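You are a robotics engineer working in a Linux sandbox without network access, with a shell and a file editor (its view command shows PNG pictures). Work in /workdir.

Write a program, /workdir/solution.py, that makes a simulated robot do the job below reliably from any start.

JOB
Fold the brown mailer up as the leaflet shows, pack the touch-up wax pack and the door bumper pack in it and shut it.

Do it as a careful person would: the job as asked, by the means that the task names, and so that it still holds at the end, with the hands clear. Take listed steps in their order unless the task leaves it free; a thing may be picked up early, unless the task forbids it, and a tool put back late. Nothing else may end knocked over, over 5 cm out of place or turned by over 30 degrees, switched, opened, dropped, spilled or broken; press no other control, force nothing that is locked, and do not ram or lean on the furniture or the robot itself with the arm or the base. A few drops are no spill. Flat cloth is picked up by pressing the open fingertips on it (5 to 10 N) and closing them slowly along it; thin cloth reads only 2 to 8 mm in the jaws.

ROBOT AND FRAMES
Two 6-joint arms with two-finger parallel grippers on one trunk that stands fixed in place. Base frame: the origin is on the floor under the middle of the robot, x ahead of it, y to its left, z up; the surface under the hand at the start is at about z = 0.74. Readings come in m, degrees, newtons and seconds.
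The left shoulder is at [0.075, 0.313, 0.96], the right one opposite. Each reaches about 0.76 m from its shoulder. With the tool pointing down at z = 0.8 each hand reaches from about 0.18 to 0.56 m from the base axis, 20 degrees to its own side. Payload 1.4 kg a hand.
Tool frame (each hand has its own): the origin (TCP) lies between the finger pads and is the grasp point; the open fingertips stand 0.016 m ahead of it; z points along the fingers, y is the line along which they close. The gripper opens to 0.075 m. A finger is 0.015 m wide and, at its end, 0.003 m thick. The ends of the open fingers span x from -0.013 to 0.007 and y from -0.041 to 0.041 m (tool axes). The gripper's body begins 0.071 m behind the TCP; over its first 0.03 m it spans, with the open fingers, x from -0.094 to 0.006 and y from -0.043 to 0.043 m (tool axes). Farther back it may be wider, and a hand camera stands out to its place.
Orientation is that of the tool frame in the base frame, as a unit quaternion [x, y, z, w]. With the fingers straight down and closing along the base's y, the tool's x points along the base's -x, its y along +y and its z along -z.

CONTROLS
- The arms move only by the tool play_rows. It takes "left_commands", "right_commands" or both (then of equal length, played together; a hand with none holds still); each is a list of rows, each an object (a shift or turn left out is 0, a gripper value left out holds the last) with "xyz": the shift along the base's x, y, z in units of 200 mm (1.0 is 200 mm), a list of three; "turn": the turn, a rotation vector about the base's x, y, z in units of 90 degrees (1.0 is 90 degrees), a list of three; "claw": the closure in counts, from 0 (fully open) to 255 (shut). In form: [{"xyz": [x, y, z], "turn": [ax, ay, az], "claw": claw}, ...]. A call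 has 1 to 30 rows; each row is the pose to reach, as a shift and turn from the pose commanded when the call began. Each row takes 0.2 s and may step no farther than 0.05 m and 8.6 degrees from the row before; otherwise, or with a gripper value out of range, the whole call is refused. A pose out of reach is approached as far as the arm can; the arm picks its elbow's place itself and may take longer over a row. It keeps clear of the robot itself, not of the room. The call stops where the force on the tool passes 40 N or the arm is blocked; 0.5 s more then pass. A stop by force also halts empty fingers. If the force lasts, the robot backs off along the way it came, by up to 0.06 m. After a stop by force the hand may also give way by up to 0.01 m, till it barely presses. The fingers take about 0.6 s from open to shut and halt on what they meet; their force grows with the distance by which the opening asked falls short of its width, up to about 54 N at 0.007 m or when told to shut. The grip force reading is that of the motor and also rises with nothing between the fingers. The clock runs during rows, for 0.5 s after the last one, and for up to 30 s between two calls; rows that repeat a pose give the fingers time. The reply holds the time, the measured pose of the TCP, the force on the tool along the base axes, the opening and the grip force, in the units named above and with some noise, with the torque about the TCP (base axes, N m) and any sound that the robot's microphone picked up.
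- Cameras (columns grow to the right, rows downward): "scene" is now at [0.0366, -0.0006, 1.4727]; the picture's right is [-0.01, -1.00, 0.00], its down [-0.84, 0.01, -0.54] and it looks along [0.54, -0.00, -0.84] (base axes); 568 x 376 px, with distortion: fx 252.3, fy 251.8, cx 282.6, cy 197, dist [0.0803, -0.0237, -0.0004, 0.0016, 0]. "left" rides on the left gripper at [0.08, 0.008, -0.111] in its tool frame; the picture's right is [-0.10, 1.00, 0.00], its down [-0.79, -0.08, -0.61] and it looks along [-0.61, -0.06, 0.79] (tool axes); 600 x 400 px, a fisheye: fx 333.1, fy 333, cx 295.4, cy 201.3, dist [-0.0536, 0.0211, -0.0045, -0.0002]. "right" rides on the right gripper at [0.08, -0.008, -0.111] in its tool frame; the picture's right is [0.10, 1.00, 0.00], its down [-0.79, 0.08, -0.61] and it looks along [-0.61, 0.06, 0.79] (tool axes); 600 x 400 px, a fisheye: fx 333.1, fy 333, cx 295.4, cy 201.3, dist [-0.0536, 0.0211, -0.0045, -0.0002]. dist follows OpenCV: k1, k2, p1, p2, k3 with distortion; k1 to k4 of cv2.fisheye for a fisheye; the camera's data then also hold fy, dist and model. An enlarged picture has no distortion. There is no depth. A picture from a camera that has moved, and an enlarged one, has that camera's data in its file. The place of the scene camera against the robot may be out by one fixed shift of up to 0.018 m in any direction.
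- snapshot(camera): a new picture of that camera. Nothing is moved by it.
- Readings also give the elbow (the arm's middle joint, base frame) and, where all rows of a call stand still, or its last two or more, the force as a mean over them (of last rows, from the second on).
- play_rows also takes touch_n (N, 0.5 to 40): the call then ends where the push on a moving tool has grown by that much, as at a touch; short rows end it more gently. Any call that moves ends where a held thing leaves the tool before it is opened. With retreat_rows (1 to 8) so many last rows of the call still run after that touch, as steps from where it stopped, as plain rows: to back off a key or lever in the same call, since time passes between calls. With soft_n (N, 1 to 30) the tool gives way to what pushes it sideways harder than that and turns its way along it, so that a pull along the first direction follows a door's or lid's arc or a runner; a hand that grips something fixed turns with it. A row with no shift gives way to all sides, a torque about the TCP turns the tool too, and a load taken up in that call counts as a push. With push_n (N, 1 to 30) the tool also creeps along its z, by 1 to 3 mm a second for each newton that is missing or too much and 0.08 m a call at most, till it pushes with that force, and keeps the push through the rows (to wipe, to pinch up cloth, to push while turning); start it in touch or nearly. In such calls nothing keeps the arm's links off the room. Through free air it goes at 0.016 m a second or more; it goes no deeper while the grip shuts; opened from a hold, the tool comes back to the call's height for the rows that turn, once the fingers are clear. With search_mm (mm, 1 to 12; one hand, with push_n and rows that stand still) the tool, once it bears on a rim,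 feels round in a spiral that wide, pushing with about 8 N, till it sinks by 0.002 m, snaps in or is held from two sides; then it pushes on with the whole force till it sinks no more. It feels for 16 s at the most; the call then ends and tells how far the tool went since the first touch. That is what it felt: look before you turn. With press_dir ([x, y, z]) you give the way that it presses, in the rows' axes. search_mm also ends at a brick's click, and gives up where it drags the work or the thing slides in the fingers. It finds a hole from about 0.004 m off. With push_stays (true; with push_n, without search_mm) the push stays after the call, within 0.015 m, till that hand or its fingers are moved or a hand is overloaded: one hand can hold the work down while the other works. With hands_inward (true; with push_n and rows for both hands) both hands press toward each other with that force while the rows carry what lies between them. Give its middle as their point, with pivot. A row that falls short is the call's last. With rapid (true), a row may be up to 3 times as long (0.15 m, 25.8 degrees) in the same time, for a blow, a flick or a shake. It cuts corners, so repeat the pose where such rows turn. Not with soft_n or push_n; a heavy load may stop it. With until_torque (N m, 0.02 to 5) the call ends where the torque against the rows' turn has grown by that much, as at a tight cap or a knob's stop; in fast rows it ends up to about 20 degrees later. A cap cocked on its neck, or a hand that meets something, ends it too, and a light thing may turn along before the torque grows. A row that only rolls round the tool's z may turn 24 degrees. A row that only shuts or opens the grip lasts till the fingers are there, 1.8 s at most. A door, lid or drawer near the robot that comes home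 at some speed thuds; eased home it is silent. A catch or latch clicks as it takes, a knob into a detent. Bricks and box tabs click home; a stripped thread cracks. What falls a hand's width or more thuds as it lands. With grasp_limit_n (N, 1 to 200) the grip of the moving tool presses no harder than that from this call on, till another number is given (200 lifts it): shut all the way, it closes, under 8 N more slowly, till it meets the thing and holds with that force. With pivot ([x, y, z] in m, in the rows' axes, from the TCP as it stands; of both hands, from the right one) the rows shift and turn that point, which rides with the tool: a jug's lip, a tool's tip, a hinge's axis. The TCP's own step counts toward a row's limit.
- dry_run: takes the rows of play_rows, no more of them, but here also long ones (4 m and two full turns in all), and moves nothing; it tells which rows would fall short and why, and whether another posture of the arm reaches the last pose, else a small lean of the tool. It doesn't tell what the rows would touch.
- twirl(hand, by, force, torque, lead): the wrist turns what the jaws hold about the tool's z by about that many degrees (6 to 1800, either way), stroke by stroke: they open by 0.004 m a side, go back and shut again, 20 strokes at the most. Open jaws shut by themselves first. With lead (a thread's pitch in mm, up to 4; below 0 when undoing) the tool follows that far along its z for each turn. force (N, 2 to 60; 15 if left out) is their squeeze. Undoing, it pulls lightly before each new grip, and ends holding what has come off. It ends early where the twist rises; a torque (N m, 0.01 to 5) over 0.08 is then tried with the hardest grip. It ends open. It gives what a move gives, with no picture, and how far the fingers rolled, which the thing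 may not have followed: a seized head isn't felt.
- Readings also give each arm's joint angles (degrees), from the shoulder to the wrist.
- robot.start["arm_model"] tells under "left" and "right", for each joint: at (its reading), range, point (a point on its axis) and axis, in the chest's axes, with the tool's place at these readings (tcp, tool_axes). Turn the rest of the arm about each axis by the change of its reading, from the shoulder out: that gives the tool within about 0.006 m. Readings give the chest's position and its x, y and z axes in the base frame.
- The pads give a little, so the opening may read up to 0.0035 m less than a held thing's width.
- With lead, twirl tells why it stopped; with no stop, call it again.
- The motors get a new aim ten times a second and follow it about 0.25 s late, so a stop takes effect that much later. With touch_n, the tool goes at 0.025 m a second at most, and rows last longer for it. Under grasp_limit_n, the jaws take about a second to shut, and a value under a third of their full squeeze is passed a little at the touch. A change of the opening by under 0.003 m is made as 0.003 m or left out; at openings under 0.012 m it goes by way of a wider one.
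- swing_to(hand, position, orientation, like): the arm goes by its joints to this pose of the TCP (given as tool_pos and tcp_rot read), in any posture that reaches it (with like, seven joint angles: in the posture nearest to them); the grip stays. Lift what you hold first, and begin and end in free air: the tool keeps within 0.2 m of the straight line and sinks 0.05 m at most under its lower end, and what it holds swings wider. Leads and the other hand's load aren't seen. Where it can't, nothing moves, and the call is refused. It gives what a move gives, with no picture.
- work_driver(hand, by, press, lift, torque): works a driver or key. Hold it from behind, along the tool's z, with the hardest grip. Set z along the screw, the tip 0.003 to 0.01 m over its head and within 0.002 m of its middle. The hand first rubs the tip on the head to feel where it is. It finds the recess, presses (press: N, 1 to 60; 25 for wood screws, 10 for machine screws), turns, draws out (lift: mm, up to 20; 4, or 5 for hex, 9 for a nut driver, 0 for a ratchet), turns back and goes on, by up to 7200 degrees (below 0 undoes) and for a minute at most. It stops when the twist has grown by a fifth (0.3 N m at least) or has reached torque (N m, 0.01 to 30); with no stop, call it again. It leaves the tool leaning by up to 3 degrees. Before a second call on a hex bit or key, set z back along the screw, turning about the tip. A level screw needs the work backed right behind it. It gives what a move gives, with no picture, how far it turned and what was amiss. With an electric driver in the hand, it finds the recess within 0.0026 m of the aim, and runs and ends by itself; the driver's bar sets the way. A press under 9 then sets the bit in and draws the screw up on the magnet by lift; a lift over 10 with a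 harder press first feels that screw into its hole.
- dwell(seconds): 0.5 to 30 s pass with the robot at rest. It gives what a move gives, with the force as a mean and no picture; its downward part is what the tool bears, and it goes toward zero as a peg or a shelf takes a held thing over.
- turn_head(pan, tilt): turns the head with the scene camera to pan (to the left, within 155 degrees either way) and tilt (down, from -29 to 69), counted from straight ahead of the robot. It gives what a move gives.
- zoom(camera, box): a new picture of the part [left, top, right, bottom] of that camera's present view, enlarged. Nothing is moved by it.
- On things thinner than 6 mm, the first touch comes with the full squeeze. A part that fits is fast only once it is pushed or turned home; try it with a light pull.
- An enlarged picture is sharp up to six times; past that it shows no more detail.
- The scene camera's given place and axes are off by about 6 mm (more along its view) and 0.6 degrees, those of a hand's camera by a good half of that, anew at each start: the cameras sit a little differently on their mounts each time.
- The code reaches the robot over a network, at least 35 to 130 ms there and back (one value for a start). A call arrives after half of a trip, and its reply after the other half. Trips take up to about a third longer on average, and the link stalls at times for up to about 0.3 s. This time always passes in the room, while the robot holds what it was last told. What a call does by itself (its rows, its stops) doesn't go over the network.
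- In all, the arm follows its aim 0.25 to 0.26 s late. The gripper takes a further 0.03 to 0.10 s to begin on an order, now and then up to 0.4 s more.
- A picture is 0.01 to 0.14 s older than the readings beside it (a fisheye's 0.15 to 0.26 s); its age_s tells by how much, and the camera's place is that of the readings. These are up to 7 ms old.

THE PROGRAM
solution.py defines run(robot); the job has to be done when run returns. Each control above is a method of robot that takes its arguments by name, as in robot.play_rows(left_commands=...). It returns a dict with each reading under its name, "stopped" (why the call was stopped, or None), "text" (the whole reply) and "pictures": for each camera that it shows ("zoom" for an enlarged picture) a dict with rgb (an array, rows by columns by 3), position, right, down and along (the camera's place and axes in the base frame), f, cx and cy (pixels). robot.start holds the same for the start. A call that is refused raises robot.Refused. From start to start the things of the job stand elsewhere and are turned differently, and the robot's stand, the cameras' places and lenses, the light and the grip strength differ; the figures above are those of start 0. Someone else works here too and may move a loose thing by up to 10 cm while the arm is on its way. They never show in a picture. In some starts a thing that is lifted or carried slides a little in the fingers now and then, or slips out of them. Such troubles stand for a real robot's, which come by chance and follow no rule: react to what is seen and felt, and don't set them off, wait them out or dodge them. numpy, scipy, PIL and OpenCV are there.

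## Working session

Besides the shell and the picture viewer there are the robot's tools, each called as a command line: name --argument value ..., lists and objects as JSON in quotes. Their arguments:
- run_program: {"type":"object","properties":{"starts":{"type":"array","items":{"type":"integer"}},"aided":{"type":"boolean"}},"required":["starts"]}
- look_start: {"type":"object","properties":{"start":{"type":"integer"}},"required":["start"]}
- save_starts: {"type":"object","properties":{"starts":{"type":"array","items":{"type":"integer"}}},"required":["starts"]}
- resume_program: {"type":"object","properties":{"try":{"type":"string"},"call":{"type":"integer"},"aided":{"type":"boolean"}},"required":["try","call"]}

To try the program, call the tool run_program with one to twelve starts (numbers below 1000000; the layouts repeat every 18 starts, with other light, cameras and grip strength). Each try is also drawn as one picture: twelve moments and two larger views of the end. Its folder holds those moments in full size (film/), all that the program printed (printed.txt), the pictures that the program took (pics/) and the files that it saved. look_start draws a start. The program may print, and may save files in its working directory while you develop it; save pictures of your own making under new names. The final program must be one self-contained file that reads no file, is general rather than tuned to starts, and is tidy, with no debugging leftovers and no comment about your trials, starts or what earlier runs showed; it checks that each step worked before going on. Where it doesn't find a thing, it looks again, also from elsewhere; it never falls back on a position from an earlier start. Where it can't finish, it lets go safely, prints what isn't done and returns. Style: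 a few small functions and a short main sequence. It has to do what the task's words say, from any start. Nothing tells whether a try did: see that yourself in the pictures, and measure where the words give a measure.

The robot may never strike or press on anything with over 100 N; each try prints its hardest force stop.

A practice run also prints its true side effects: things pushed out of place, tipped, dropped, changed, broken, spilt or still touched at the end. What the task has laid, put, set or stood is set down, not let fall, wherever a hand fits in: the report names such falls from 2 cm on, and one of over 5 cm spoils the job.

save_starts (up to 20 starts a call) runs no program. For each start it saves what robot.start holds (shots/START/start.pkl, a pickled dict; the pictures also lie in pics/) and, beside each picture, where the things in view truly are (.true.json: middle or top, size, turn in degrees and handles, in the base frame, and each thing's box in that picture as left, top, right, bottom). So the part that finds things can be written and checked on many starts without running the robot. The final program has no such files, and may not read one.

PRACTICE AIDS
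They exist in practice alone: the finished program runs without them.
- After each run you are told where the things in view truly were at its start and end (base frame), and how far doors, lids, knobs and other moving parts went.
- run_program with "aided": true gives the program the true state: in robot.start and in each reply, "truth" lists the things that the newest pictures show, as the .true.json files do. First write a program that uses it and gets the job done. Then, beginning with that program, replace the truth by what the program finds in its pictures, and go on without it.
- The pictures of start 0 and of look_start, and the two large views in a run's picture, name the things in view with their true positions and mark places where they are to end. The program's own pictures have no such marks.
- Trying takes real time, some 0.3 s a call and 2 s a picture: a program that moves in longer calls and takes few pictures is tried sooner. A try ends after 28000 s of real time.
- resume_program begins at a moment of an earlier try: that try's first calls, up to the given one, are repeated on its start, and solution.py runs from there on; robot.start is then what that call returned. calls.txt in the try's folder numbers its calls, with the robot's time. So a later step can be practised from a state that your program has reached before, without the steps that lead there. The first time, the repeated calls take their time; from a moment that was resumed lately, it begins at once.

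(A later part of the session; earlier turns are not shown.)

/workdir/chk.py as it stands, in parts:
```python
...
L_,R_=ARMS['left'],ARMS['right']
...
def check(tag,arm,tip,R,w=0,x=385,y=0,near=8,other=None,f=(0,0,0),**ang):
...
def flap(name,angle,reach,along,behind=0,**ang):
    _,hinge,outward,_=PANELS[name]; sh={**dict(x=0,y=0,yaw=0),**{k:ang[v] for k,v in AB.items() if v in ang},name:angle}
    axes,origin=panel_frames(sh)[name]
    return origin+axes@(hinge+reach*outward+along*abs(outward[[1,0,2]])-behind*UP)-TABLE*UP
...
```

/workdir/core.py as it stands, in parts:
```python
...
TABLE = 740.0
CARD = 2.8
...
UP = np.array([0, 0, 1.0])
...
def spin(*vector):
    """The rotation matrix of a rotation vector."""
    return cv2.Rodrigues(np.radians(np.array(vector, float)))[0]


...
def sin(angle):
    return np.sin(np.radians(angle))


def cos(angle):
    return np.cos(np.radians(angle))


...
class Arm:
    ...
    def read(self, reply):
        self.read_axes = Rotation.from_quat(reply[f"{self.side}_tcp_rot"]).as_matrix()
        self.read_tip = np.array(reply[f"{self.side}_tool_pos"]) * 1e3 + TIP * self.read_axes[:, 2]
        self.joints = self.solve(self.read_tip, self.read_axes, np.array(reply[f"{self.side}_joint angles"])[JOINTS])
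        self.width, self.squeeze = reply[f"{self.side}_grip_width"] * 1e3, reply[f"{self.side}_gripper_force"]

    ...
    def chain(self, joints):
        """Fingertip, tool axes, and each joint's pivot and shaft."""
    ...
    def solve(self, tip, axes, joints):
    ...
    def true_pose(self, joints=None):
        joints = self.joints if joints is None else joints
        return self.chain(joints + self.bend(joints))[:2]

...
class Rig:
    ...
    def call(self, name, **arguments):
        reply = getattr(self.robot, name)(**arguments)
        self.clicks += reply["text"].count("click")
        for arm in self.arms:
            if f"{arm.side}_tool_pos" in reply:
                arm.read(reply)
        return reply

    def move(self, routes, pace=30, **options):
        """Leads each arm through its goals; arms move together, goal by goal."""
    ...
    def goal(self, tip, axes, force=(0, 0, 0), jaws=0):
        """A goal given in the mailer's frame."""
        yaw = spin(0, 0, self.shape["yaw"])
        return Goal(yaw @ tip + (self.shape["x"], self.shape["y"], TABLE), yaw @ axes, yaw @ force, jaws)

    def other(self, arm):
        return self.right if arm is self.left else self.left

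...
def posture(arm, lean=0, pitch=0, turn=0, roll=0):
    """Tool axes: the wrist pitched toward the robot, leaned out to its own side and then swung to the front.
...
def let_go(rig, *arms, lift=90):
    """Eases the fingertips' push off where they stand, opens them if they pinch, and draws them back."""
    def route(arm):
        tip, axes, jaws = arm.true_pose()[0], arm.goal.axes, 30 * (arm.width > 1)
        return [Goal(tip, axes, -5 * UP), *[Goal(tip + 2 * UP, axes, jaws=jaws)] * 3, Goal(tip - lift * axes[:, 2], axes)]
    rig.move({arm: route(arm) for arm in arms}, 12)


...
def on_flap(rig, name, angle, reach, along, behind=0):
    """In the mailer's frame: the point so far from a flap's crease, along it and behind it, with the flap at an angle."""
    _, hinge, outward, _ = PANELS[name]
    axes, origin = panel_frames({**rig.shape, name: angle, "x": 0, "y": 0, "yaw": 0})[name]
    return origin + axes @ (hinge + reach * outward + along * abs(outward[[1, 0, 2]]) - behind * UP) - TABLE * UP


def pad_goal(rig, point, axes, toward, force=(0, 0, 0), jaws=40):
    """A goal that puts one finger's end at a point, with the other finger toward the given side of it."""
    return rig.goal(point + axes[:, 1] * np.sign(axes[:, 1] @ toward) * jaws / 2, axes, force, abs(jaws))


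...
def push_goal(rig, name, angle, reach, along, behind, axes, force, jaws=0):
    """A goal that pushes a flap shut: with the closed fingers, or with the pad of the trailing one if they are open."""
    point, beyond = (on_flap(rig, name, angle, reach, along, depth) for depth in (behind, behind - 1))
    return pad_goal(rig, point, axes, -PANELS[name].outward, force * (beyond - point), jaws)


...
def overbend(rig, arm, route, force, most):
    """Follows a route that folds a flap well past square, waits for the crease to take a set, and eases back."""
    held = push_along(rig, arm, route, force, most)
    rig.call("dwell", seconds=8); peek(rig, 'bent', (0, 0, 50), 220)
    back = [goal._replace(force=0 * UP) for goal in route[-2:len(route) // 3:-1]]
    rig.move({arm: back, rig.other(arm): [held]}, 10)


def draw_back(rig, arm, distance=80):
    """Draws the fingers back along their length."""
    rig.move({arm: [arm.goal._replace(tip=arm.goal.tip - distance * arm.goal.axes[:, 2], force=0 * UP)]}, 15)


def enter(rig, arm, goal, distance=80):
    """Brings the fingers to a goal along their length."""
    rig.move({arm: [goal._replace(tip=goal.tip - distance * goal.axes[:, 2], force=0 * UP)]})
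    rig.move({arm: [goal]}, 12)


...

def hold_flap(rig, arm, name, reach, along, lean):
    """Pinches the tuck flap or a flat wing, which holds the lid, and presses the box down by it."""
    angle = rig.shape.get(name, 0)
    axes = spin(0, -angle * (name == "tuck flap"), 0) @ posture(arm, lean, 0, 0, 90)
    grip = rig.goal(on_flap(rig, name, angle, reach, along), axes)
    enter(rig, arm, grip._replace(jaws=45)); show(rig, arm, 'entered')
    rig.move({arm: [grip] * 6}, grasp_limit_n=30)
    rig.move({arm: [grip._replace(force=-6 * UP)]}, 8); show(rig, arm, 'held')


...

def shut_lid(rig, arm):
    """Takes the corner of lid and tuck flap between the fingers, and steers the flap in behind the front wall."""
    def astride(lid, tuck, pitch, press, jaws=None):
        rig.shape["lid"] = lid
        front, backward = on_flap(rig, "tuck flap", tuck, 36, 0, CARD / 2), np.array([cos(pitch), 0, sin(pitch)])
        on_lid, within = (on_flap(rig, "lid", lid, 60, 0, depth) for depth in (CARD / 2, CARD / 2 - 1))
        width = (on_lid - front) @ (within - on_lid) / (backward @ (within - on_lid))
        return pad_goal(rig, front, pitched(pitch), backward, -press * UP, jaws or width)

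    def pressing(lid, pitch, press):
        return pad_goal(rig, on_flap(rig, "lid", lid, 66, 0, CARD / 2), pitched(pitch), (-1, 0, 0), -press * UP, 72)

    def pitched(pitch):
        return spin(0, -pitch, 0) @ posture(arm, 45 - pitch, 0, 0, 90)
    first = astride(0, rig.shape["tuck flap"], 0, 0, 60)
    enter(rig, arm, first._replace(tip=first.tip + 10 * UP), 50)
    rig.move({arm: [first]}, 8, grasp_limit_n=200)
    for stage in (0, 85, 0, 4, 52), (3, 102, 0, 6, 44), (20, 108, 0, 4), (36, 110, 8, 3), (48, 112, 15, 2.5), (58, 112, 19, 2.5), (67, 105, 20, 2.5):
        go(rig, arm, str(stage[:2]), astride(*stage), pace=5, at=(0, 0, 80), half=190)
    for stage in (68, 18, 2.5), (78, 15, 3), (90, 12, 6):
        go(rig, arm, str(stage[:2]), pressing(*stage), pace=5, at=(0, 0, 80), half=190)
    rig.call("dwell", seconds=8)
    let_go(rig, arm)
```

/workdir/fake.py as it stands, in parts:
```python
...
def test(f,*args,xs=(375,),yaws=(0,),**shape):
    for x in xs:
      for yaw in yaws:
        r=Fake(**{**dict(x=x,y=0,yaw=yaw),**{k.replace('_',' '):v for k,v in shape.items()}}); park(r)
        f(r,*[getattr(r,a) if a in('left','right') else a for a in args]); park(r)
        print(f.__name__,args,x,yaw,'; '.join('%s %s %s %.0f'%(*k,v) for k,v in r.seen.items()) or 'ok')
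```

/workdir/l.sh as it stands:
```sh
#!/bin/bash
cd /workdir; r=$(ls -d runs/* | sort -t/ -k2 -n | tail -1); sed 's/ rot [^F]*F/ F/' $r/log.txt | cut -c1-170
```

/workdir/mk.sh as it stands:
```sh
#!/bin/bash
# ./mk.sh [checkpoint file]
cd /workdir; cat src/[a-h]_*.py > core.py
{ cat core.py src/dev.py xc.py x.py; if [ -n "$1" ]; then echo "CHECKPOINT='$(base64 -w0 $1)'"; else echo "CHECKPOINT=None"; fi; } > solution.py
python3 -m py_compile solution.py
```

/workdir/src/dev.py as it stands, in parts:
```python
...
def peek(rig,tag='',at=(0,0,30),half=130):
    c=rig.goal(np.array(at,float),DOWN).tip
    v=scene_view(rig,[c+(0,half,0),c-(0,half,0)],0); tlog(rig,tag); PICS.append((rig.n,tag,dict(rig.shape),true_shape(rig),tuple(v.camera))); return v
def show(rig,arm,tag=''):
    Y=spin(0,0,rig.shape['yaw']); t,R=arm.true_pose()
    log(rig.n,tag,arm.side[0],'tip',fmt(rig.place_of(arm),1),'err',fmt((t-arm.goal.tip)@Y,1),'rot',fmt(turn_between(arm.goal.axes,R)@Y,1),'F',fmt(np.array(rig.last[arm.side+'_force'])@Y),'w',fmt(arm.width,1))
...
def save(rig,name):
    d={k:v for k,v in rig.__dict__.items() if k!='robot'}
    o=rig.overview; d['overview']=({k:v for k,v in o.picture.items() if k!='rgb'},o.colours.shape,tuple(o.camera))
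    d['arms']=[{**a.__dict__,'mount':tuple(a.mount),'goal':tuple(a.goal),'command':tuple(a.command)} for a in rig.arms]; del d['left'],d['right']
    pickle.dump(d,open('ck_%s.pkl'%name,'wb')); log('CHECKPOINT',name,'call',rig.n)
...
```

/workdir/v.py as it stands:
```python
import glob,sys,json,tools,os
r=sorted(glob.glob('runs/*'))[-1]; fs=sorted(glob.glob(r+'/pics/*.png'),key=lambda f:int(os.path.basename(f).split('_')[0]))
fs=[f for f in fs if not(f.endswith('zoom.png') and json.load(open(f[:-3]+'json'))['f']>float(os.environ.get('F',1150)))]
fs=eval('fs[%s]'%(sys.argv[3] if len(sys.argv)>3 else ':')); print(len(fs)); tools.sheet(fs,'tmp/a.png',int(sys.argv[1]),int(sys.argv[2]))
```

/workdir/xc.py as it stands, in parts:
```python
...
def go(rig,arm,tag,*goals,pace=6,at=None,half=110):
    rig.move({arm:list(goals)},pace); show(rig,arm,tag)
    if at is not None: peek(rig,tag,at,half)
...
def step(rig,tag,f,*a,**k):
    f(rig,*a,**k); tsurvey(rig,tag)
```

```bash
cd /workdir; ./l.sh | tail -32; cat forces.py; python3 forces.py 066_start11 445 463
```

```text
443 entered l tip 57.7 69.6 110.0 err -0.9 1.3 0.2 F -0 1 1 w 45.0
445 held l tip 56.6 70.5 105.9 err -2.0 2.2 -3.9 F 1 2 9 w 2.5
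448 f1.3 r tip 46.0 20.7 206.4 err -3.2 0.7 -3.3 F 7 2 1 w 30.0
449 f1.9 r tip 41.5 20.2 204.0 err 1.0 0.2 -3.5 F 10 2 2 w 30.0
450 f3.2 r tip 36.6 19.8 201.3 err 4.3 -0.2 -1.9 F 8 2 -0 w 30.0
451 f4.4 r tip 28.2 19.6 197.6 err 2.9 -0.4 0.6 F 9 3 2 w 30.2
452 f5.9 r tip 22.6 20.0 192.1 err 2.8 0.0 3.0 F 8 2 3 w 30.2
453 f7.9 r tip 20.1 20.0 185.1 err 3.9 0.0 5.1 F 6 5 4 w 30.4
454 f9.1 r tip 17.5 20.0 182.2 err 1.3 -0.0 2.2 F 5 1 8 w 30.6
455 f9.0 r tip 13.8 19.6 168.1 err -1.0 -0.4 -2.1 F 2 0 10 w 30.6
456 f0.0 r tip -22.7 -19.1 72.7 err -38.4 -39.1 -87.5 F 0 -0 -0 w 29.8
457 f0.0 r tip 18.5 17.5 148.2 err -0.4 -2.5 -2.2 F 0 -0 1 w 29.8
459 bent TRUE 402 12 3  F=89 B=90 lo=90 lt=80 li=100 ro=90 rt=77 ri=103 lw=2 rw=25 T=65
467 tuck TRUE 403 11 3  F=89 lfe=90 rfe=90 lo=90 lt=80 li=100 ro=90 rt=77 ri=103 lw=1 rw=25 T=49
CHECKPOINT tuck call 467
"""tip force from the wrist joints' deflection: forces.py RUN from to"""
import sys,glob,pickle
from core import *
r=glob.glob('runs/%s*'%sys.argv[1])[0]; REC,PICS=pickle.load(open(r+'/rec.pkl','rb'))
ck=pickle.load(open(sorted(glob.glob(r+'/ck_*.pkl'))[0],'rb')); ARMS={}
for st in ck['arms']:
    A=Arm.__new__(Arm); A.__dict__.update(st); ARMS[A.side]=A
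for e in REC:
    if int(sys.argv[2])<=e['n']<=int(sys.argv[3]):
        out=[]
        for s,d in e['arms'].items():
            A=ARMS[s]; qc=A.solve(*d['cmd'],d['q']); dq=qc-d['q']; tip,R,P,S=A.chain(d['q'])
            J=np.cross(S,tip-P)/1e3; W=1/(STIFFNESS*FRICTION)
            f=np.linalg.lstsq(J*W[:,None],STIFFNESS*dq*W,rcond=None)[0]
            out.append('%s tip %s err %s f %s ask %s dq %s'%(s[0],np.round(A.true_pose(d['q'])[0]-(0,0,740)),np.round(A.true_pose(d['q'])[0]-d['goal'][0]),np.round(f,1),np.round(d['goal'][2],1),np.round(dq,1) if len(sys.argv)>4 else ''))
        print(e['n'],' | '.join(out).replace('. ',' ').replace('.]',']').replace('  ',' '))
445 l tip [445 71 106] err [-2 2 -4] f [ 0.4 -1.6 -7 ] ask [ 0 0 -6] dq 
446 r tip [465 -20 255] err [9 2 4] f [-2.2 -0.3 -0.8] ask [0 0 0] dq 
447 r tip [447 19 204] err [-1 -1 -6] f [ 0.6 0.9 -0.6] ask [0 0 0] dq 
448 l tip [446 71 106] err [-2 2 -4] f [ 1.3 -1.7 -7.1] ask [ 0.9 0 -6 ] dq | r tip [436 21 206] err [-3 1 -3] f [-0.7 0.3 -0.4] ask [-1.5 -0  0.1] dq 
449 l tip [445 71 106] err [-2 2 -4] f [ 1.2 -1.7 -7.1] ask [ 0.8 0 -6 ] dq | r tip [431 20 204] err [ 1 0 -4] f [-1.4 -0.4 -0.6] ask [-1.3 -0 -0.2] dq 
450 l tip [445 71 106] err [-2 3 -4] f [ 1.6 -1.7 -7.1] ask [ 1 0 -6] dq | r tip [426 20 201] err [ 4 -0 -2] f [-2 -0.1 -0.7] ask [-1.7 -0 -0.7] dq 
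451 l tip [445 71 106] err [-2 2 -4] f [ 1.7 -1.5 -7.2] ask [ 1.5 0 -6 ] dq | r tip [418 19 198] err [ 3 -0 1] f [-2.4 0.1 -2.5] ask [-2.5 -0 -1.9] dq 
452 l tip [446 71 106] err [-2 3 -4] f [ 2 -1.8 -7.3] ask [ 1.6 0 -6 ] dq | r tip [412 20 192] err [3 0 3] f [-2.6 -0.1 -3.8] ask [-2.7 -0 -3.4] dq 
453 l tip [446 71 106] err [-2 2 -4] f [ 1.7 -1.5 -7.2] ask [ 1.5 0 -6 ] dq | r tip [410 20 185] err [4 0 5] f [-4.5 -1.8 -4.1] ask [-2.5 -0 -5.3] dq 
454 l tip [446 71 106] err [-1 3 -4] f [ 2.2 -1.5 -7.2] ask [ 2 0 -6] dq | r tip [407 19 182] err [1 0 2] f [-4.6 -1.5 -6.3] ask [-3.4 -0.1 -7.2] dq 
455 l tip [446 71 106] err [-2 2 -4] f [ 1.3 -1.6 -7.3] ask [ 1 0 -6] dq | r tip [403 19 168] err [-1 -0 -2] f [-1.1 0.2 -8.9] ask [-1.7 -0 -8.9] dq 
456 l tip [445 70 106] err [-2 2 -4] f [-0.1 -1.3 -7 ] ask [-0.3 -0 -6 ] dq | r tip [368 -20 73] err [-38 -40 -87] f [-1.3 -1.4 1.1] ask [ 0.5 0 -9 ] dq 
457 l tip [446 70 106] err [-1 2 -4] f [ 0.1 -1.3 -7.2] ask [ 0 0 -6] dq | r tip [408 17 148] err [-0 -2 -2] f [-2.2 -1.9 0.9] ask [0 0 0] dq 
458 
460 l tip [446 70 106] err [-1 2 -4] f [ 0.1 -1.3 -7.2] ask [ 0 0 -6] dq | r tip [405 19 184] err [-5 -0 -5] f [-0.2 -0.5 0.4] ask [0 0 0] dq 
461 r tip [381 -39 237] err [ 0 -2 -0] f [-1 -1  0.5] ask [0 0 0] dq 
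462 l tip [444 152 144] err [-1 2 -3] f [-0.2 0.5 1.1] ask [0 0 0] dq 
463 l tip [270 421 209] err [ 0 1 -1] f [-0.1 0.2 0.9] ask [0 0 0] dq | r tip [ 271 -421 209] err [ 1 -1 -1] f [-0.3 -0.2 0.7] ask [0 0 0] dq 
```

```bash
cd /workdir
python3 - <<'E'
s=open('src/h_shut.py').read()
a=s.index('def hold_flap'); b=s.index('def shut_lid')
s=s[:a]+'''def tuck_grip(rig, arm, angle=0, press=0, jaws=None):
    """A goal with the tuck flap between the fingers. Where the wrist can follow it no further, the fingers part."""
    pitch = min(angle, 72)
    axes, gap = spin(0, -pitch, 0) @ posture(arm, 42, 0, 0, 90), 32 * sin(angle - pitch)
    tip = on_flap(rig, "tuck flap", angle, 28, arm.sign * 15) - gap / 2 * np.array([cos(pitch), 0, sin(pitch)])
    return rig.goal(tip, axes, press * np.array([0.2 * sin(angle), 0, -1]), jaws or gap + CARD * (gap > 0))


def hold_tuck(rig, arm):
    enter(rig, arm, tuck_grip(rig, arm, jaws=45))
    rig.move({arm: [tuck_grip(rig, arm)] * 6}, grasp_limit_n=30)
    rig.move({arm: [tuck_grip(rig, arm, 0, 7)]}, 8); show(rig, arm, 'tuck held')


def fold_wing(rig, arm):
    wing, holder = f"{arm.side} lid wing", rig.other(arm)
    hold_tuck(rig, holder)
    route = [push_goal(rig, wing, angle, 42, 185, 4, posture(arm, 55, 0, 10, 110), 1)
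             for angle in np.r_[np.linspace(rig.shape.get(wing, 0) - 20, 70, 5), 90, 110, 130, 145]]
    enter(rig, arm, route[0]._replace(force=0 * UP), 60)
    overbend(rig, arm, route[1:], 0.5, 4)
    draw_back(rig, arm)
    let_go(rig, holder)


def fold_tuck(rig, arm):
    """Twists the tuck flap over, then presses it on with the upper finger till it rests on the lower one."""
    hold_tuck(rig, arm)
    rig.move({arm: [tuck_grip(rig, arm, angle, 7) for angle in range(12, 73, 12)]}, 8)
    rig.call("dwell", seconds=5); show(rig, arm, 'twisted'); peek(rig, 'twisted', (30, 0, 120), 200)
    for angle, press in (90, 9), (100, 10), (110, 11):
        rig.move({arm: [tuck_grip(rig, arm, angle, press)] * 4}, 4); show(rig, arm, 'cage %d' % angle); peek(rig, '', (30, 0, 120), 200)
    rig.call("dwell", seconds=8); show(rig, arm, 'held'); peek(rig, '', (30, 0, 120), 200)
    rig.move({arm: [tuck_grip(rig, arm, angle, press, 24) for angle, press in ((100, 6), (85, 3), (65, 0))]}, 6); show(rig, arm, 'eased')
    draw_back(rig, arm, 70)


'''+s[b:]
open('src/h_shut.py','w').write(s)
E
cat > t_q.py <<'E'
from fake import *
import core
core.go=lambda rig,arm,tag,*g,pace=6,**k:(rig.move({arm:list(g)},pace))
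box=dict(front_wall=89,back_wall=89,xs=(375,390,405),yaws=(-4,4))
test(fold_wing,'left',**box)
test(fold_tuck,'right',**box)
test(shut_lid,'right',tuck_flap=64,**box)
E
cat > x.py <<'E'
def experiment(rig):
    rig.shape['back wall']=89
    step(rig,'lwing',fold_wing,rig.left)
    step(rig,'rwing',fold_wing,rig.right)
    step(rig,'tuck',fold_tuck,rig.right)
E
./mk.sh runs/064_start11/ck_carry.pkl; python3 t_q.py
```

```text
fold_wing ('left',) 375 -4 ok
fold_wing ('left',) 375 4 ok
fold_wing ('left',) 390 -4 ok
fold_wing ('left',) 390 4 ok
fold_wing ('left',) 405 -4 ok
fold_wing ('left',) 405 4 ok
fold_tuck ('right',) 375 -4 ok
fold_tuck ('right',) 375 4 ok
fold_tuck ('right',) 390 -4 ok
fold_tuck ('right',) 390 4 ok
fold_tuck ('right',) 405 -4 ok
fold_tuck ('right',) 405 4 ok
shut_lid ('right',) 375 -4 ok
shut_lid ('right',) 375 4 ok
shut_lid ('right',) 390 -4 ok
shut_lid ('right',) 390 4 ok
shut_lid ('right',) 405 -4 ok
shut_lid ('right',) 405 4 ok
```

resume_program --try "064_start11" --call 441 --aided true

```text
start 11: the program ran to its end; ended at 930 s after 60 calls; force stops 0; side effects: care box flap is still touched; picture: runs/067_start11/film.png
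truly, at the start (base frame, m): brown mailer middle [0.404, -0.057, 0.741], turned -54.0 degrees; touch-up wax pack middle [0.473, 0.249, 0.749], turned 162.0 degrees; brown mailer inside top [0.407, -0.055, 0.743], turned -54.0 degrees; door bumper pack middle [0.513, -0.408, 0.749], turned 157.0 degrees; black bar pull middle [0.531, 0.65, 0.825], turned -95.0 degrees; cabinet hinge carton middle [0.37, 0.73, 0.832], turned 180.0 degrees; brown mailer right front ear middle [0.402, -0.201, 0.741], turned to -0.0 degrees (shut 90.0, open 0.0); brown mailer left lid wing middle [0.482, 0.131, 0.741], turned to 0.0 degrees (shut 90.0, open 0.0); brown mailer left inner wall middle [0.289, 0.099, 0.741], turned to 0.0 degrees (shut 90.0, open 0.0)
truly, at the end (base frame, m): brown mailer middle [0.404, 0.01, 0.741], turned -85.0 degrees; touch-up wax pack middle [0.405, 0.016, 0.752], turned 92.0 degrees; brown mailer inside top [0.408, 0.011, 0.743], turned -85.0 degrees; door bumper pack middle [0.41, 0.004, 0.77], turned -84.0 degrees; brown mailer tuck flap middle [0.429, 0.013, 0.928], turned to 57.0 degrees (shut 90.0, open 0.0); brown mailer lid middle [0.457, 0.015, 0.859], turned to 3.4 degrees (shut 90.0, open 0.0); brown mailer right lid wing middle [0.441, -0.07, 0.858], turned to 88.0 degrees (shut 90.0, open 0.0); brown mailer left lid wing middle [0.427, 0.094, 0.858], turned to 91.2 degrees (shut 90.0, open 0.0); brown mailer right wall top middle [0.411, -0.079, 0.805], turned to 76.5 degrees (shut 90.0, open 0.0); brown mailer back wall middle [0.46, 0.015, 0.773], turned to 90.0 degrees (shut 90.0, open 0.0); brown mailer right inner wall middle [0.411, -0.076, 0.775], turned to 102.6 degrees (shut 90.0, open 0.0); brown mailer right outer wall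 middle [0.412, -0.083, 0.773], turned to 89.7 degrees (shut 90.0, open 0.0); brown mailer left wall top middle [0.396, 0.1, 0.805], turned to 79.7 degrees (shut 90.0, open 0.0); brown mailer right front ear middle [0.38, -0.082, 0.772], turned to 89.5 degrees (shut 90.0, open 0.0); brown mailer front wall middle [0.347, 0.006, 0.773], turned to 89.5 degrees (shut 90.0, open 0.0); brown mailer left inner wall middle [0.396, 0.096, 0.775], turned to 99.5 degrees (shut 90.0, open 0.0)
truly, parts that move: brown mailer right front ear turns from 90 (shut) to 0 (open) degrees: -0 at the start, -0 to 89.5 on the way, 89.5 at the end; brown mailer left lid wing turns from 90 (shut) to 0 (open) degrees: 0 at the start, 0 to 153.8 on the way, 91.2 at the end; brown mailer left inner wall turns from 90 (shut) to 0 (open) degrees: 0 at the start, 0 to 99.6 on the way, 99.5 at the end; brown mailer right lid wing turns from 90 (shut) to 0 (open) degrees: 24.9 at the start, 24.9 to 148.6 on the way, 88 at the end; brown mailer right wall top turns from 90 (shut) to 0 (open) degrees: 76.6 at the start, 76.5 to 76.6 on the way, 76.5 at the end; brown mailer left wall top turns from 90 (shut) to 0 (open) degrees: 79.7 at the start, 79.7 to 79.7 on the way, 79.7 at the end; brown mailer right outer wall turns from 90 (shut) to 0 (open) degrees: 89.7 at the start, 89.7 to 89.7 on the way, 89.7 at the end; brown mailer left outer wall turns from 90 (shut) to 0 (open) degrees: 89.6 at the start, 89.6 to 89.6 on the way, 89.6 at the end
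```

```bash
cd /workdir; ./l.sh | grep -v " f[0-9]"; F=1300 python3 v.py 5 272
```

```text
445 tuck held r tip 58.9 -16.6 197.6 err -1.2 -1.6 -3.8 F -4 -2 7 w 2.3
457 bent TRUE 402 11 4  F=89 B=90 lo=90 lt=80 li=100 ro=90 rt=77 ri=103 lw=154 rw=25 T=-2
465 lwing TRUE 402 11 4  F=89 lfe=90 rfe=90 lo=90 lt=80 li=100 ro=90 rt=77 ri=103 lw=91 rw=25
CHECKPOINT lwing call 465
469 tuck held l tip 59.8 17.8 197.3 err -0.2 2.8 -4.0 F -2 1 7 w 2.3
481 bent TRUE 403 10 5  F=89 B=90 lo=90 lt=80 li=100 ro=90 rt=76 ri=103 L=-1 lw=91 rw=149 T=1
489 rwing TRUE 403 10 5  F=89 lfe=90 rfe=90 lo=90 lt=80 li=100 ro=90 rt=76 ri=103 lw=91 rw=88
CHECKPOINT rwing call 489
493 tuck held r tip 59.9 -16.7 195.3 err -0.2 -1.7 -6.1 F 3 1 10 w 2.3
495 twisted r tip 33.4 -17.5 181.6 err 0.3 -2.5 -0.9 F -0 -1 9 w 2.3
496 twisted TRUE 404 10 5 tilt 4 z 745.0 F=90 B=90 lo=90 lt=80 li=100 ro=90 rt=76 ri=103 L=4 lw=91 rw=88 T=73
497 cage 90 r tip 32.1 -18.9 170.4 err 2.0 -3.9 1.2 F -1 -1 10 w 13.9
498  TRUE 404 10 5  F=90 B=90 lo=90 lt=80 li=100 ro=90 rt=76 ri=103 L=3 lw=91 rw=88 T=72
499 cage 100 r tip 32.8 -18.2 167.4 err 3.1 -3.2 5.5 F -1 -2 13 w 17.9
500  TRUE 404 10 5  F=90 B=90 lo=90 lt=80 li=100 ro=90 rt=76 ri=103 L=3 lw=91 rw=88 T=74
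501 play_rows stopped in row 6 (right hand): the arm was blocked (hand on something outside); the commanded pose is now the measured one ['stops so far: 1', 'stopped in r
(rig,'tuck',fold_tuck,rig.right)
    ~~~~^^^^^^^^^^^^^^^^^^^^^^^^^^^^^^^^
  File "solution.py", line 1266, in step
    f(rig,*a,**k); tsurvey(rig,tag)
    ~^^^^^^^^^^^^
  File "solution.py", line 1152, in fold_tuck
    rig.move({arm: [tuck_grip(rig, arm, angle, press)] * 4}, 4); show(rig, arm, 'cage %d' % angle); peek(rig, '', (30, 0, 120), 200)
    ~~~~~~~~^^^^^^^^^^^^^^^^^^^^^^^^^^^^^^^^^^^^^^^^^^^^^^^^^^^
  File "solution.py", line 464, in move
    raise Trouble(f"a move was cut short ({reply['stopped'] or 'out of reach'})")
<run_path>.Trouble: a move was cut short (stopped in row 6 (right hand): the arm was blocked (hand on something outside); the commanded pose is now the measured one)

8
```

View /workdir/tmp/a.png

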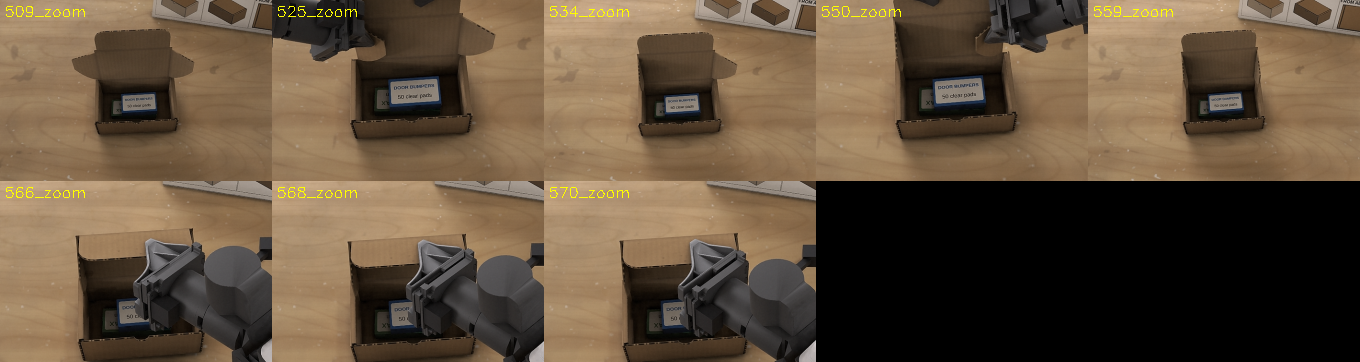

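```bash
cd /workdir
cat > t_r.py <<'E'
from chk import *
import itertools
box=dict(F=89,B=89,lo=90,lt=80,li=100,ro=90,rt=80,ri=100,lfe=90,rfe=90,lbe=90,rbe=90,rw=90,lw=90)
res=[]
Ts=(0,30,60,80,95,105,115)
pts={(T,al):flap('tuck flap',T,25,al,**box) for T in Ts for al in (-25,)}
for x,y,yaw,lean,roll in itertools.product((420,450,480),(0,60,120),(-20,0,20),(45,55,65),(90,-90)):
     Y=spin(0,0,yaw); q=np.array([20,40,90,20,50,-60.*np.sign(roll)]); Q=[]
     for T in Ts:
        R=Y@spin(0,-T,0)@posture(R_,lean,0,0,roll); t=Y@pts[T,-25]+(x,y,TABLE)
        q=R_.solve(t,R,q); Q.append(q if np.linalg.norm(R_.chain(q)[0]-t)<1 else q*0)
     Q=np.array(Q); res.append((np.interp(86,-Q[2:,3],Ts[2:]),x,y,yaw,lean,roll,Q[0,2],Q[1,2],Q[:,4].min(),Q[0,5],Q[-2,5]))
res.sort(reverse=True)
print('Pmax x y yaw lean roll elbow0 elbow30 j5min j6_0 j6_105')
for r in [r for r in res if r[6]>40 and max(abs(r[9]),abs(r[10]))<125][:30]: print(np.round(r).astype(int))
E
python3 t_r.py
```

```text
Pmax x y yaw lean roll elbow0 elbow30 j5min j6_0 j6_105
[104 480   0   0  65 -90  73  96  27 114  85]
[ 104  480  120    0   65   90   49   89   36  -39 -100]
[102 480  60   0  55 -90  63  94  39 120  83]
[ 102  480  120  -20   45   90   48   84   65  -28 -106]
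[ 101  480  120  -20   65   90   85  104   54  -20 -104]
[ 101  480  120  -20   55   90   70   95   59  -25 -104]
[  99  450  120    0   65   90   65   97   37  -37 -100]
[ 99 450   0   0  65 -90  85 106  27 116  84]
[  99  450  120  -20   45   90   63   91   66  -26 -107]
[ 98 480   0   0  55 -90  65  97  37 110  85]
[  97  450  120  -20   55   90   81  102   61  -23 -105]
[ 97 480  60   0  45 -90  51  93  48 117  83]
[ 97 450  60   0  55 -90  77 103  40 122  83]
[  97  450  120    0   55   90   47   92   45  -44 -100]
[  97  450  120  -20   65   90   94  111   56  -19 -104]
[ 97 480  60   0  65  90  60  97  32 -47 -99]
[  96  420  120  -20   45   90   74   98   67  -25 -108]
[  95  480   60  -20   45   90   63   97   61  -33 -105]
[  94  420  120  -20   55   90   89  109   62  -22 -105]
[ 94 480  60   0  55  90  41  93  41 -53 -99]
[  94  420  120    0   65   90   78  105   39  -36 -101]
[  94  420  120    0   45   90   42   92   55  -45 -102]
[ 93 480   0   0  45 -90  57  98  47 109  85]
[ 93 420   0   0  65 -90  96 115  28 117  84]
[  93  480   60  -20   55   90   80  106   55  -30 -103]
[  93  420  120    0   55   90   63  100   46  -42 -101]
[ 93 450   0   0  55 -90  79 107  37 111  85]
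[ 93 450  60   0  45 -90  67 102  49 119  83]
[  93  420  120  -20   65   90  102  117   58  -17 -104]
[  93  480   60  -20   65   90   93  113   49  -24 -103]
```

```bash
cd /workdir; cat > t_r.py <<'E'
from chk import *
box=dict(F=89,B=90,lo=90,lt=80,li=100,ro=90,rt=80,ri=100,lfe=90,rfe=90,lbe=90,rbe=90,rw=90,lw=90)
H=(R_,flap('tuck flap',76,28,-25,**box),spin(0,-76,0)@posture(R_,42,0,0,90),3)
for x in 375,395:
 for lean in 25,40:
  print('x',x,'lean',lean)
  for L,T,P,w in (0,76,-25,52),(0,115,-25,46),(20,118,None,0),(45,118,None,0),(66,118,None,0):
    A=flap('tuck flap',T,38,22,1.4,L=L,**box); B=flap('lid',L,109.3-28,22,1.4,**box)
    if P is None: d=B-A; P=np.degrees(np.arctan2(d[2],d[0])); w=round(np.linalg.norm(d))
    R=spin(0,-P,0)@posture(L_,lean,0,0,90); tip=A+w/2*np.array([cos(P),0,sin(P)])
    check('%d %d P%.0f w%d'%(L,T,P,w),L_,tip,R,w,x=x,other=H if T==76 else None,f=(0,0,-5),T=T,L=L,**box)
E
python3 t_r.py
```

```text
x 375 lean 25
0 76 P-25 w52 [ 44  22 173] | T:fin-6 tip-0, OTHER tip--tip 37, LEAD 186 99 | low 150 j4 -389 MISS 110
0 115 P-25 w46 [ 42  22 149] | L:fin+8 tip+4, T:fin-4 tip-0 | low 200 j4 -14 MISS 37
20 118 P2 w37 [ 11  22 140] | L:fin+2 tip+0, T:fin-4 tip-0 | low 205 j4 44 
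45 118 P27 w37 [-17  22 114] | L:fin+2 tip+0, T:fin-4 tip-0 | low 162 j6 70 
66 118 P48 w37 [-30  22  84] | L:fin+2 tip+0, T:fin-4 tip-0 | low 103 j4 55 
x 375 lean 40
0 76 P-25 w52 [ 44  22 173] | L:tip+7, T:fin-3 tip-0, OTHER tip--tip 40 | low 192 j4 7 
0 115 P-25 w46 [ 42  22 149] | L:fin+7 tip+3, T:fin-2 tip-0 | low 168 j4 13 
20 118 P2 w37 [ 11  22 140] | L:fin+1 tip+0, T:fin-2 tip-0 | low 168 j5 56 
45 118 P27 w37 [-17  22 114] | L:fin+1 tip+0, T:fin-2 tip-0 | low 132 j6 65 
66 118 P48 w37 [-30  22  84] | L:fin+1 tip+0, T:fin-2 tip-0 | low 91 j4 35 
x 395 lean 25
0 76 P-25 w52 [ 44  22 173] | floor:m52, B:m50, L:fore0 m50, T:fin-6 tip-0, lbe:m50, lw:fore0 m50, lo:m50, lt:m52, li:m50, OTHER tip--tip 37, LEAD 197 134 | low 5 j4 -418 MISS 198
0 115 P-25 w46 [ 42  22 149] | L:fin+8 fore0 m50 tip+4, T:fin-4 fore1 m50 tip-0, lw:fore4 m50, LEAD 187 171 | low 50 j4 -400 MISS 172
20 118 P2 w37 [ 11  22 140] | L:fin+2 tip+0, T:fin-4 tip-0 | low 205 j4 41 
45 118 P27 w37 [-17  22 114] | L:fin+2 tip+0, T:fin-4 tip-0 | low 162 j6 68 
66 118 P48 w37 [-30  22  84] | L:fin+2 tip+0, T:fin-4 tip-0 | low 103 j4 55 
x 395 lean 40
0 76 P-25 w52 [ 44  22 173] | L:tip+7, T:fin-3 tip-0, OTHER tip--tip 40 | low 192 j3 -4 
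0 115 P-25 w46 [ 42  22 149] | L:fin+7 tip+3, T:fin-2 tip-0 | low 168 j3 5 
20 118 P2 w37 [ 11  22 140] | L:fin+1 tip+0, T:fin-2 tip-0 | low 168 j5 55 
45 118 P27 w37 [-17  22 114] | L:fin+1 tip+0, T:fin-2 tip-0 | low 132 j6 64 
66 118 P48 w37 [-30  22  84] | L:fin+1 tip+0, T:fin-2 tip-0 | low 91 j4 36 
```

```bash
cd /workdir; python3 - <<'E'
s=open('src/h_shut.py').read()
a=s.index('def tuck_grip'); b=s.index('def hold_tuck')
s=s[:a]+'''def tuck_grip(rig, arm, angle=0, press=0, jaws=0):
    """A goal with the fingers on either side of the tuck flap, bent to an angle."""
    axes = spin(0, -angle, 0) @ posture(arm, 42, 0, 0, 90)
    return rig.goal(on_flap(rig, "tuck flap", angle, 30, arm.sign * 24), axes, press * np.array([0.15 * sin(angle), 0, -1]), jaws)


'''+s[b:]
a=s.index('def fold_tuck')
s=s[:a]+'''def astride(rig, arm, lid, tuck, press, pitch=None, jaws=None):
    """A goal with one fingertip on the tuck flap and the other behind the lid: on it, unless pitch and jaws are given."""
    rig.shape["lid"] = lid
    front, rear = on_flap(rig, "tuck flap", tuck, 38, arm.sign * 22, CARD / 2), on_flap(rig, "lid", lid, 81, arm.sign * 22, CARD / 2)
    if pitch is None:
        pitch, jaws = np.degrees(np.arctan2(*(rear - front)[[2, 0]])), np.linalg.norm(rear - front)
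    axes = spin(0, -pitch, 0) @ posture(arm, 45 - lid / 3, 0, 0, 90)
    return pad_goal(rig, front, axes, (1, 0, 0), press * np.array([0.25 * (lid < 10), 0, -1]), jaws)


def shut_lid(rig):
    left, right = rig.arms
    hold_tuck(rig, right)
    rig.move({right: [tuck_grip(rig, right, angle, 6) for angle in np.linspace(12, 75, 6)]}, 8); show(rig, right, 'twisted')
    first = astride(rig, left, 0, 76, 0, -20, 54)
    rig.move({left: [first._replace(tip=first.tip + (-30, 90, 50))]})
    rig.move({left: [first._replace(tip=first.tip + 16 * UP)]}, 12); show(rig, left, 'over'); peek(rig, 'over', (30, 0, 120), 200)
    rig.move({left: [first, astride(rig, left, 0, 76, 4.5, -20, 54)], right: [right.goal, tuck_grip(rig, right, 75, 2)]}, 6); show(rig, left, 'on'); peek(rig, 'on', (30, 0, 120), 200)
    rig.move({right: [tuck_grip(rig, right, 76, 0, 26)] * 4})
    draw_back(rig, right, 90); show(rig, left, 'alone'); peek(rig, 'alone', (30, 0, 120), 200)
    press = 5
    for tuck in 88, 100, 110, 118, 118:
        rig.move({left: [astride(rig, left, 0, tuck, press, -20, 50)]}, 4); show(rig, left, '%d f%.1f' % (tuck, press)); peek(rig, '', (30, 0, 120), 200)
        press = np.clip(press + (left.true_pose()[0] - left.goal.tip)[2] / 5, 3, 8)
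    save(rig, 'bent')
    for lid, part in (0, 1), (12, 0.8), (25, 0.65), (40, 0.55), (54, 0.5), (66, 0.5):
        go(rig, left, 'L%d' % lid, astride(rig, left, lid, 118, press * part), pace=4, at=(0, 0, 80), half=190)
    save(rig, 'in')
'''
open('src/h_shut.py','w').write(s)
E
cat > x.py <<'E'
def experiment(rig):
    rig.shape['back wall']=90
    shut_lid(rig)
E
cat > t_q.py <<'E'
from fake import *
import core
core.go=lambda rig,arm,tag,*g,pace=6,**k:(rig.move({arm:list(g)},pace)); core.save=lambda *a:0
box=dict(front_wall=89,back_wall=89,xs=(375,390),yaws=(-4,5))
test(shut_lid,**box)
E
./mk.sh runs/067_start11/ck_rwing.pkl; python3 t_q.py
```

```text
shut_lid () 375 -4 shut_lid:1159 l j4 -7; shut_lid:1160 l j4 -5
shut_lid () 375 5 ok
shut_lid () 390 -4 shut_lid:1159 l j4 -10; shut_lid:1160 l j4 -9; shut_lid:1161 l j4 -1
shut_lid () 390 5 ok
```

resume_program --try "067_start11" --call 489 --aided true

```text
start 11: the program ran to its end; ended at 949 s after 35 calls; force stops 0; side effects: care box flap is still touched; care box lid is still touched; picture: runs/068_start11/film.png
truly, at the start (base frame, m): brown mailer middle [0.404, -0.057, 0.741], turned -54.0 degrees; touch-up wax pack middle [0.473, 0.249, 0.749], turned 162.0 degrees; brown mailer inside top [0.407, -0.055, 0.743], turned -54.0 degrees; door bumper pack middle [0.513, -0.408, 0.749], turned 157.0 degrees; black bar pull middle [0.531, 0.65, 0.825], turned -95.0 degrees; cabinet hinge carton middle [0.37, 0.73, 0.832], turned 180.0 degrees; brown mailer right front ear middle [0.402, -0.201, 0.741], turned to -0.0 degrees (shut 90.0, open 0.0); brown mailer left lid wing middle [0.482, 0.131, 0.741], turned to 0.0 degrees (shut 90.0, open 0.0); brown mailer left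 inner wall middle [0.289, 0.099, 0.741], turned to 0.0 degrees (shut 90.0, open 0.0)
truly, at the end (base frame, m): brown mailer middle [0.359, 0.0, 0.745], turned -57.0 degrees; touch-up wax pack middle [0.358, 0.009, 0.755], turned 118.0 degrees; brown mailer inside top [0.362, 0.002, 0.747], turned -57.0 degrees; door bumper pack middle [0.367, 0.001, 0.774], turned -58.0 degrees; brown mailer lid middle [0.364, 0.007, 0.836], turned to 58.4 degrees (shut 90.0, open 0.0); brown mailer back wall middle [0.405, 0.032, 0.777], turned to 91.2 degrees (shut 90.0, open 0.0); brown mailer right lid wing middle [0.399, -0.069, 0.819], turned to 88.3 degrees (shut 90.0, open 0.0); brown mailer tuck flap middle [0.302, -0.031, 0.875], turned to 6.5 degrees (shut 90.0, open 0.0); brown mailer left lid wing middle [0.309, 0.068, 0.813], turned to 91.0 degrees (shut 90.0, open 0.0); brown mailer right wall top middle [0.407, -0.073, 0.812], turned to 76.5 degrees (shut 90.0, open 0.0); brown mailer left wall top middle [0.308, 0.078, 0.805], turned to 79.7 degrees (shut 90.0, open 0.0); brown mailer left inner wall middle [0.311, 0.073, 0.775], turned to 99.5 degrees (shut 90.0, open 0.0); brown mailer front wall middle [0.311, -0.03, 0.776], turned to 89.5 degrees (shut 90.0, open 0.0); brown mailer right inner wall middle [0.406, -0.071, 0.782], turned to 102.7 degrees (shut 90.0, open 0.0); brown mailer right outer wall middle [0.41, -0.077, 0.78], turned to 89.7 degrees (shut 90.0, open 0.0); brown mailer left outer wall middle [0.307, 0.079, 0.773], turned to 89.6 degrees (shut 90.0, open 0.0)
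truly, parts that move: brown mailer right front ear turns from 90 (shut) to 0 (open) degrees: -0 at the start, -0 to -0 on the way, -0 at the end; brown mailer left lid wing turns from 90 (shut) to 0 (open) degrees: 0 at the start, 0 to 153.8 on the way, 91 at the end; brown mailer left inner wall turns from 90 (shut) to 0 (open) degrees: 0 at the start, 0 to 99.6 on the way, 99.5 at the end; brown mailer right lid wing turns from 90 (shut) to 0 (open) degrees: 24.9 at the start, 24.9 to 148.6 on the way, 88.3 at the end; brown mailer right wall top turns from 90 (shut) to 0 (open) degrees: 76.6 at the start, 76.5 to 76.6 on the way, 76.5 at the end; brown mailer left wall top turns from 90 (shut) to 0 (open) degrees: 79.7 at the start, 79.7 to 79.7 on the way, 79.7 at the end; brown mailer right outer wall turns from 90 (shut) to 0 (open) degrees: 89.7 at the start, 89.7 to 89.7 on the way, 89.7 at the end; brown mailer left outer wall turns from 90 (shut) to 0 (open) degrees: 89.6 at the start, 89.6 to 89.7 on the way, 89.6 at the end
```

```bash
cd /workdir; ./l.sh | sed 's/F=[0-9]* B=[0-9]* lo=90 lt=80 li=100 ro=90 rt=7. ri=10.//'; F=1300 python3 v.py 5 272
```

```text
493 tuck held r tip 56.0 -25.5 196.3 err -0.6 -1.5 -7.1 F 1 0 8 w 2.3
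494 twisted r tip 29.0 -26.0 182.1 err 1.4 -2.0 1.0 F -1 -1 8 w 2.3
496 over l tip 45.4 23.1 191.3 err -0.0 1.1 0.5 F -4 2 -2 w 54.3
497 over TRUE 403 10 5 tilt 2 z 743.0  L=3 lw=91 rw=88 T=75
498 on l tip 46.8 24.4 176.6 err 1.4 2.4 1.9 F 2 -1 8 w 54.5
499 on TRUE 403 10 5 tilt 1 z 743.0  L=3 lw=91 rw=88 T=75
501 alone l tip 45.5 25.1 168.7 err 0.0 3.1 -6.0 F -0 0 5 w 54.5
502 alone TRUE 404 10 5   L=10 lw=91 rw=88 T=68
503 88 f5.0 l tip 43.1 25.0 167.1 err 0.9 3.0 -0.5 F 5 0 6 w 51.9
504  TRUE 404 10 5   L=14 lw=91 rw=88 T=63
505 100 f4.9 l tip 40.2 24.8 162.2 err -2.2 2.8 2.5 F 2 1 8 w 49.2
506  TRUE 404 10 5   L=19 lw=91 rw=88 T=52
507 110 f5.4 l tip 39.2 25.7 159.2 err -4.7 3.7 6.0 F 0 -0 9 w 49.2
508  TRUE 404 10 5   L=22 lw=91 rw=88 T=46
509 118 f6.6 l tip 58.7 34.2 124.5 err 12.8 12.2 -23.7 F -6 1 0 w 48.8
510  TRUE 392 11 9   L=11 lw=91 rw=88 T=43
511 118 f3.0 l tip 56.1 32.2 126.3 err 10.2 10.2 -21.9 F -4 1 1 w 48.8
512  TRUE 388 11 10   L=9 lw=91 rw=88 T=43
CHECKPOINT bent call 512
513 L0 l tip 46.8 30.5 134.9 err 6.6 8.5 -16.0 F 11 -2 -0 w 38.8
514 L0 TRUE 385 11 11   L=8 lw=91 rw=88 T=42
515 L12 l tip 22.9 29.3 136.1 err 0.4 7.3 -9.6 F 9 -1 -0 w 38.8
516 L12 TRUE 367 8 15   L=10 lw=91 rw=88 T=42
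517 L25 l tip 4.7 28.3 129.5 err -0.3 6.3 -6.4 F 7 -2 -0 w 38.8
518 L25 TRUE 350 4 20   L=13 lw=91 rw=88 T=42
519 L40 l tip -3.1 25.6 128.0 err 8.7 3.6 7.9 F 5 -1 3 w 38.6
520 L40 TRUE 342 2 22   L=23 lw=91 rw=88 T=35
521 L54 l tip -7.5 17.0 123.6 err 15.8 -5.0 21.8 F 2 2 8 w 38.4
522 L54 TRUE 349 2 28   L=39 lw=91 rw=88 T=22
523 L66 l tip -15.9 10.6 113.5 err 13.5 -11.4 29.1 F -0 2 12 w 38.2
524 L66 TRUE 359 0 33 tilt 2 z 745.0  L=58 lw=91 rw=88 T=6
CHECKPOINT in call 524
15
```

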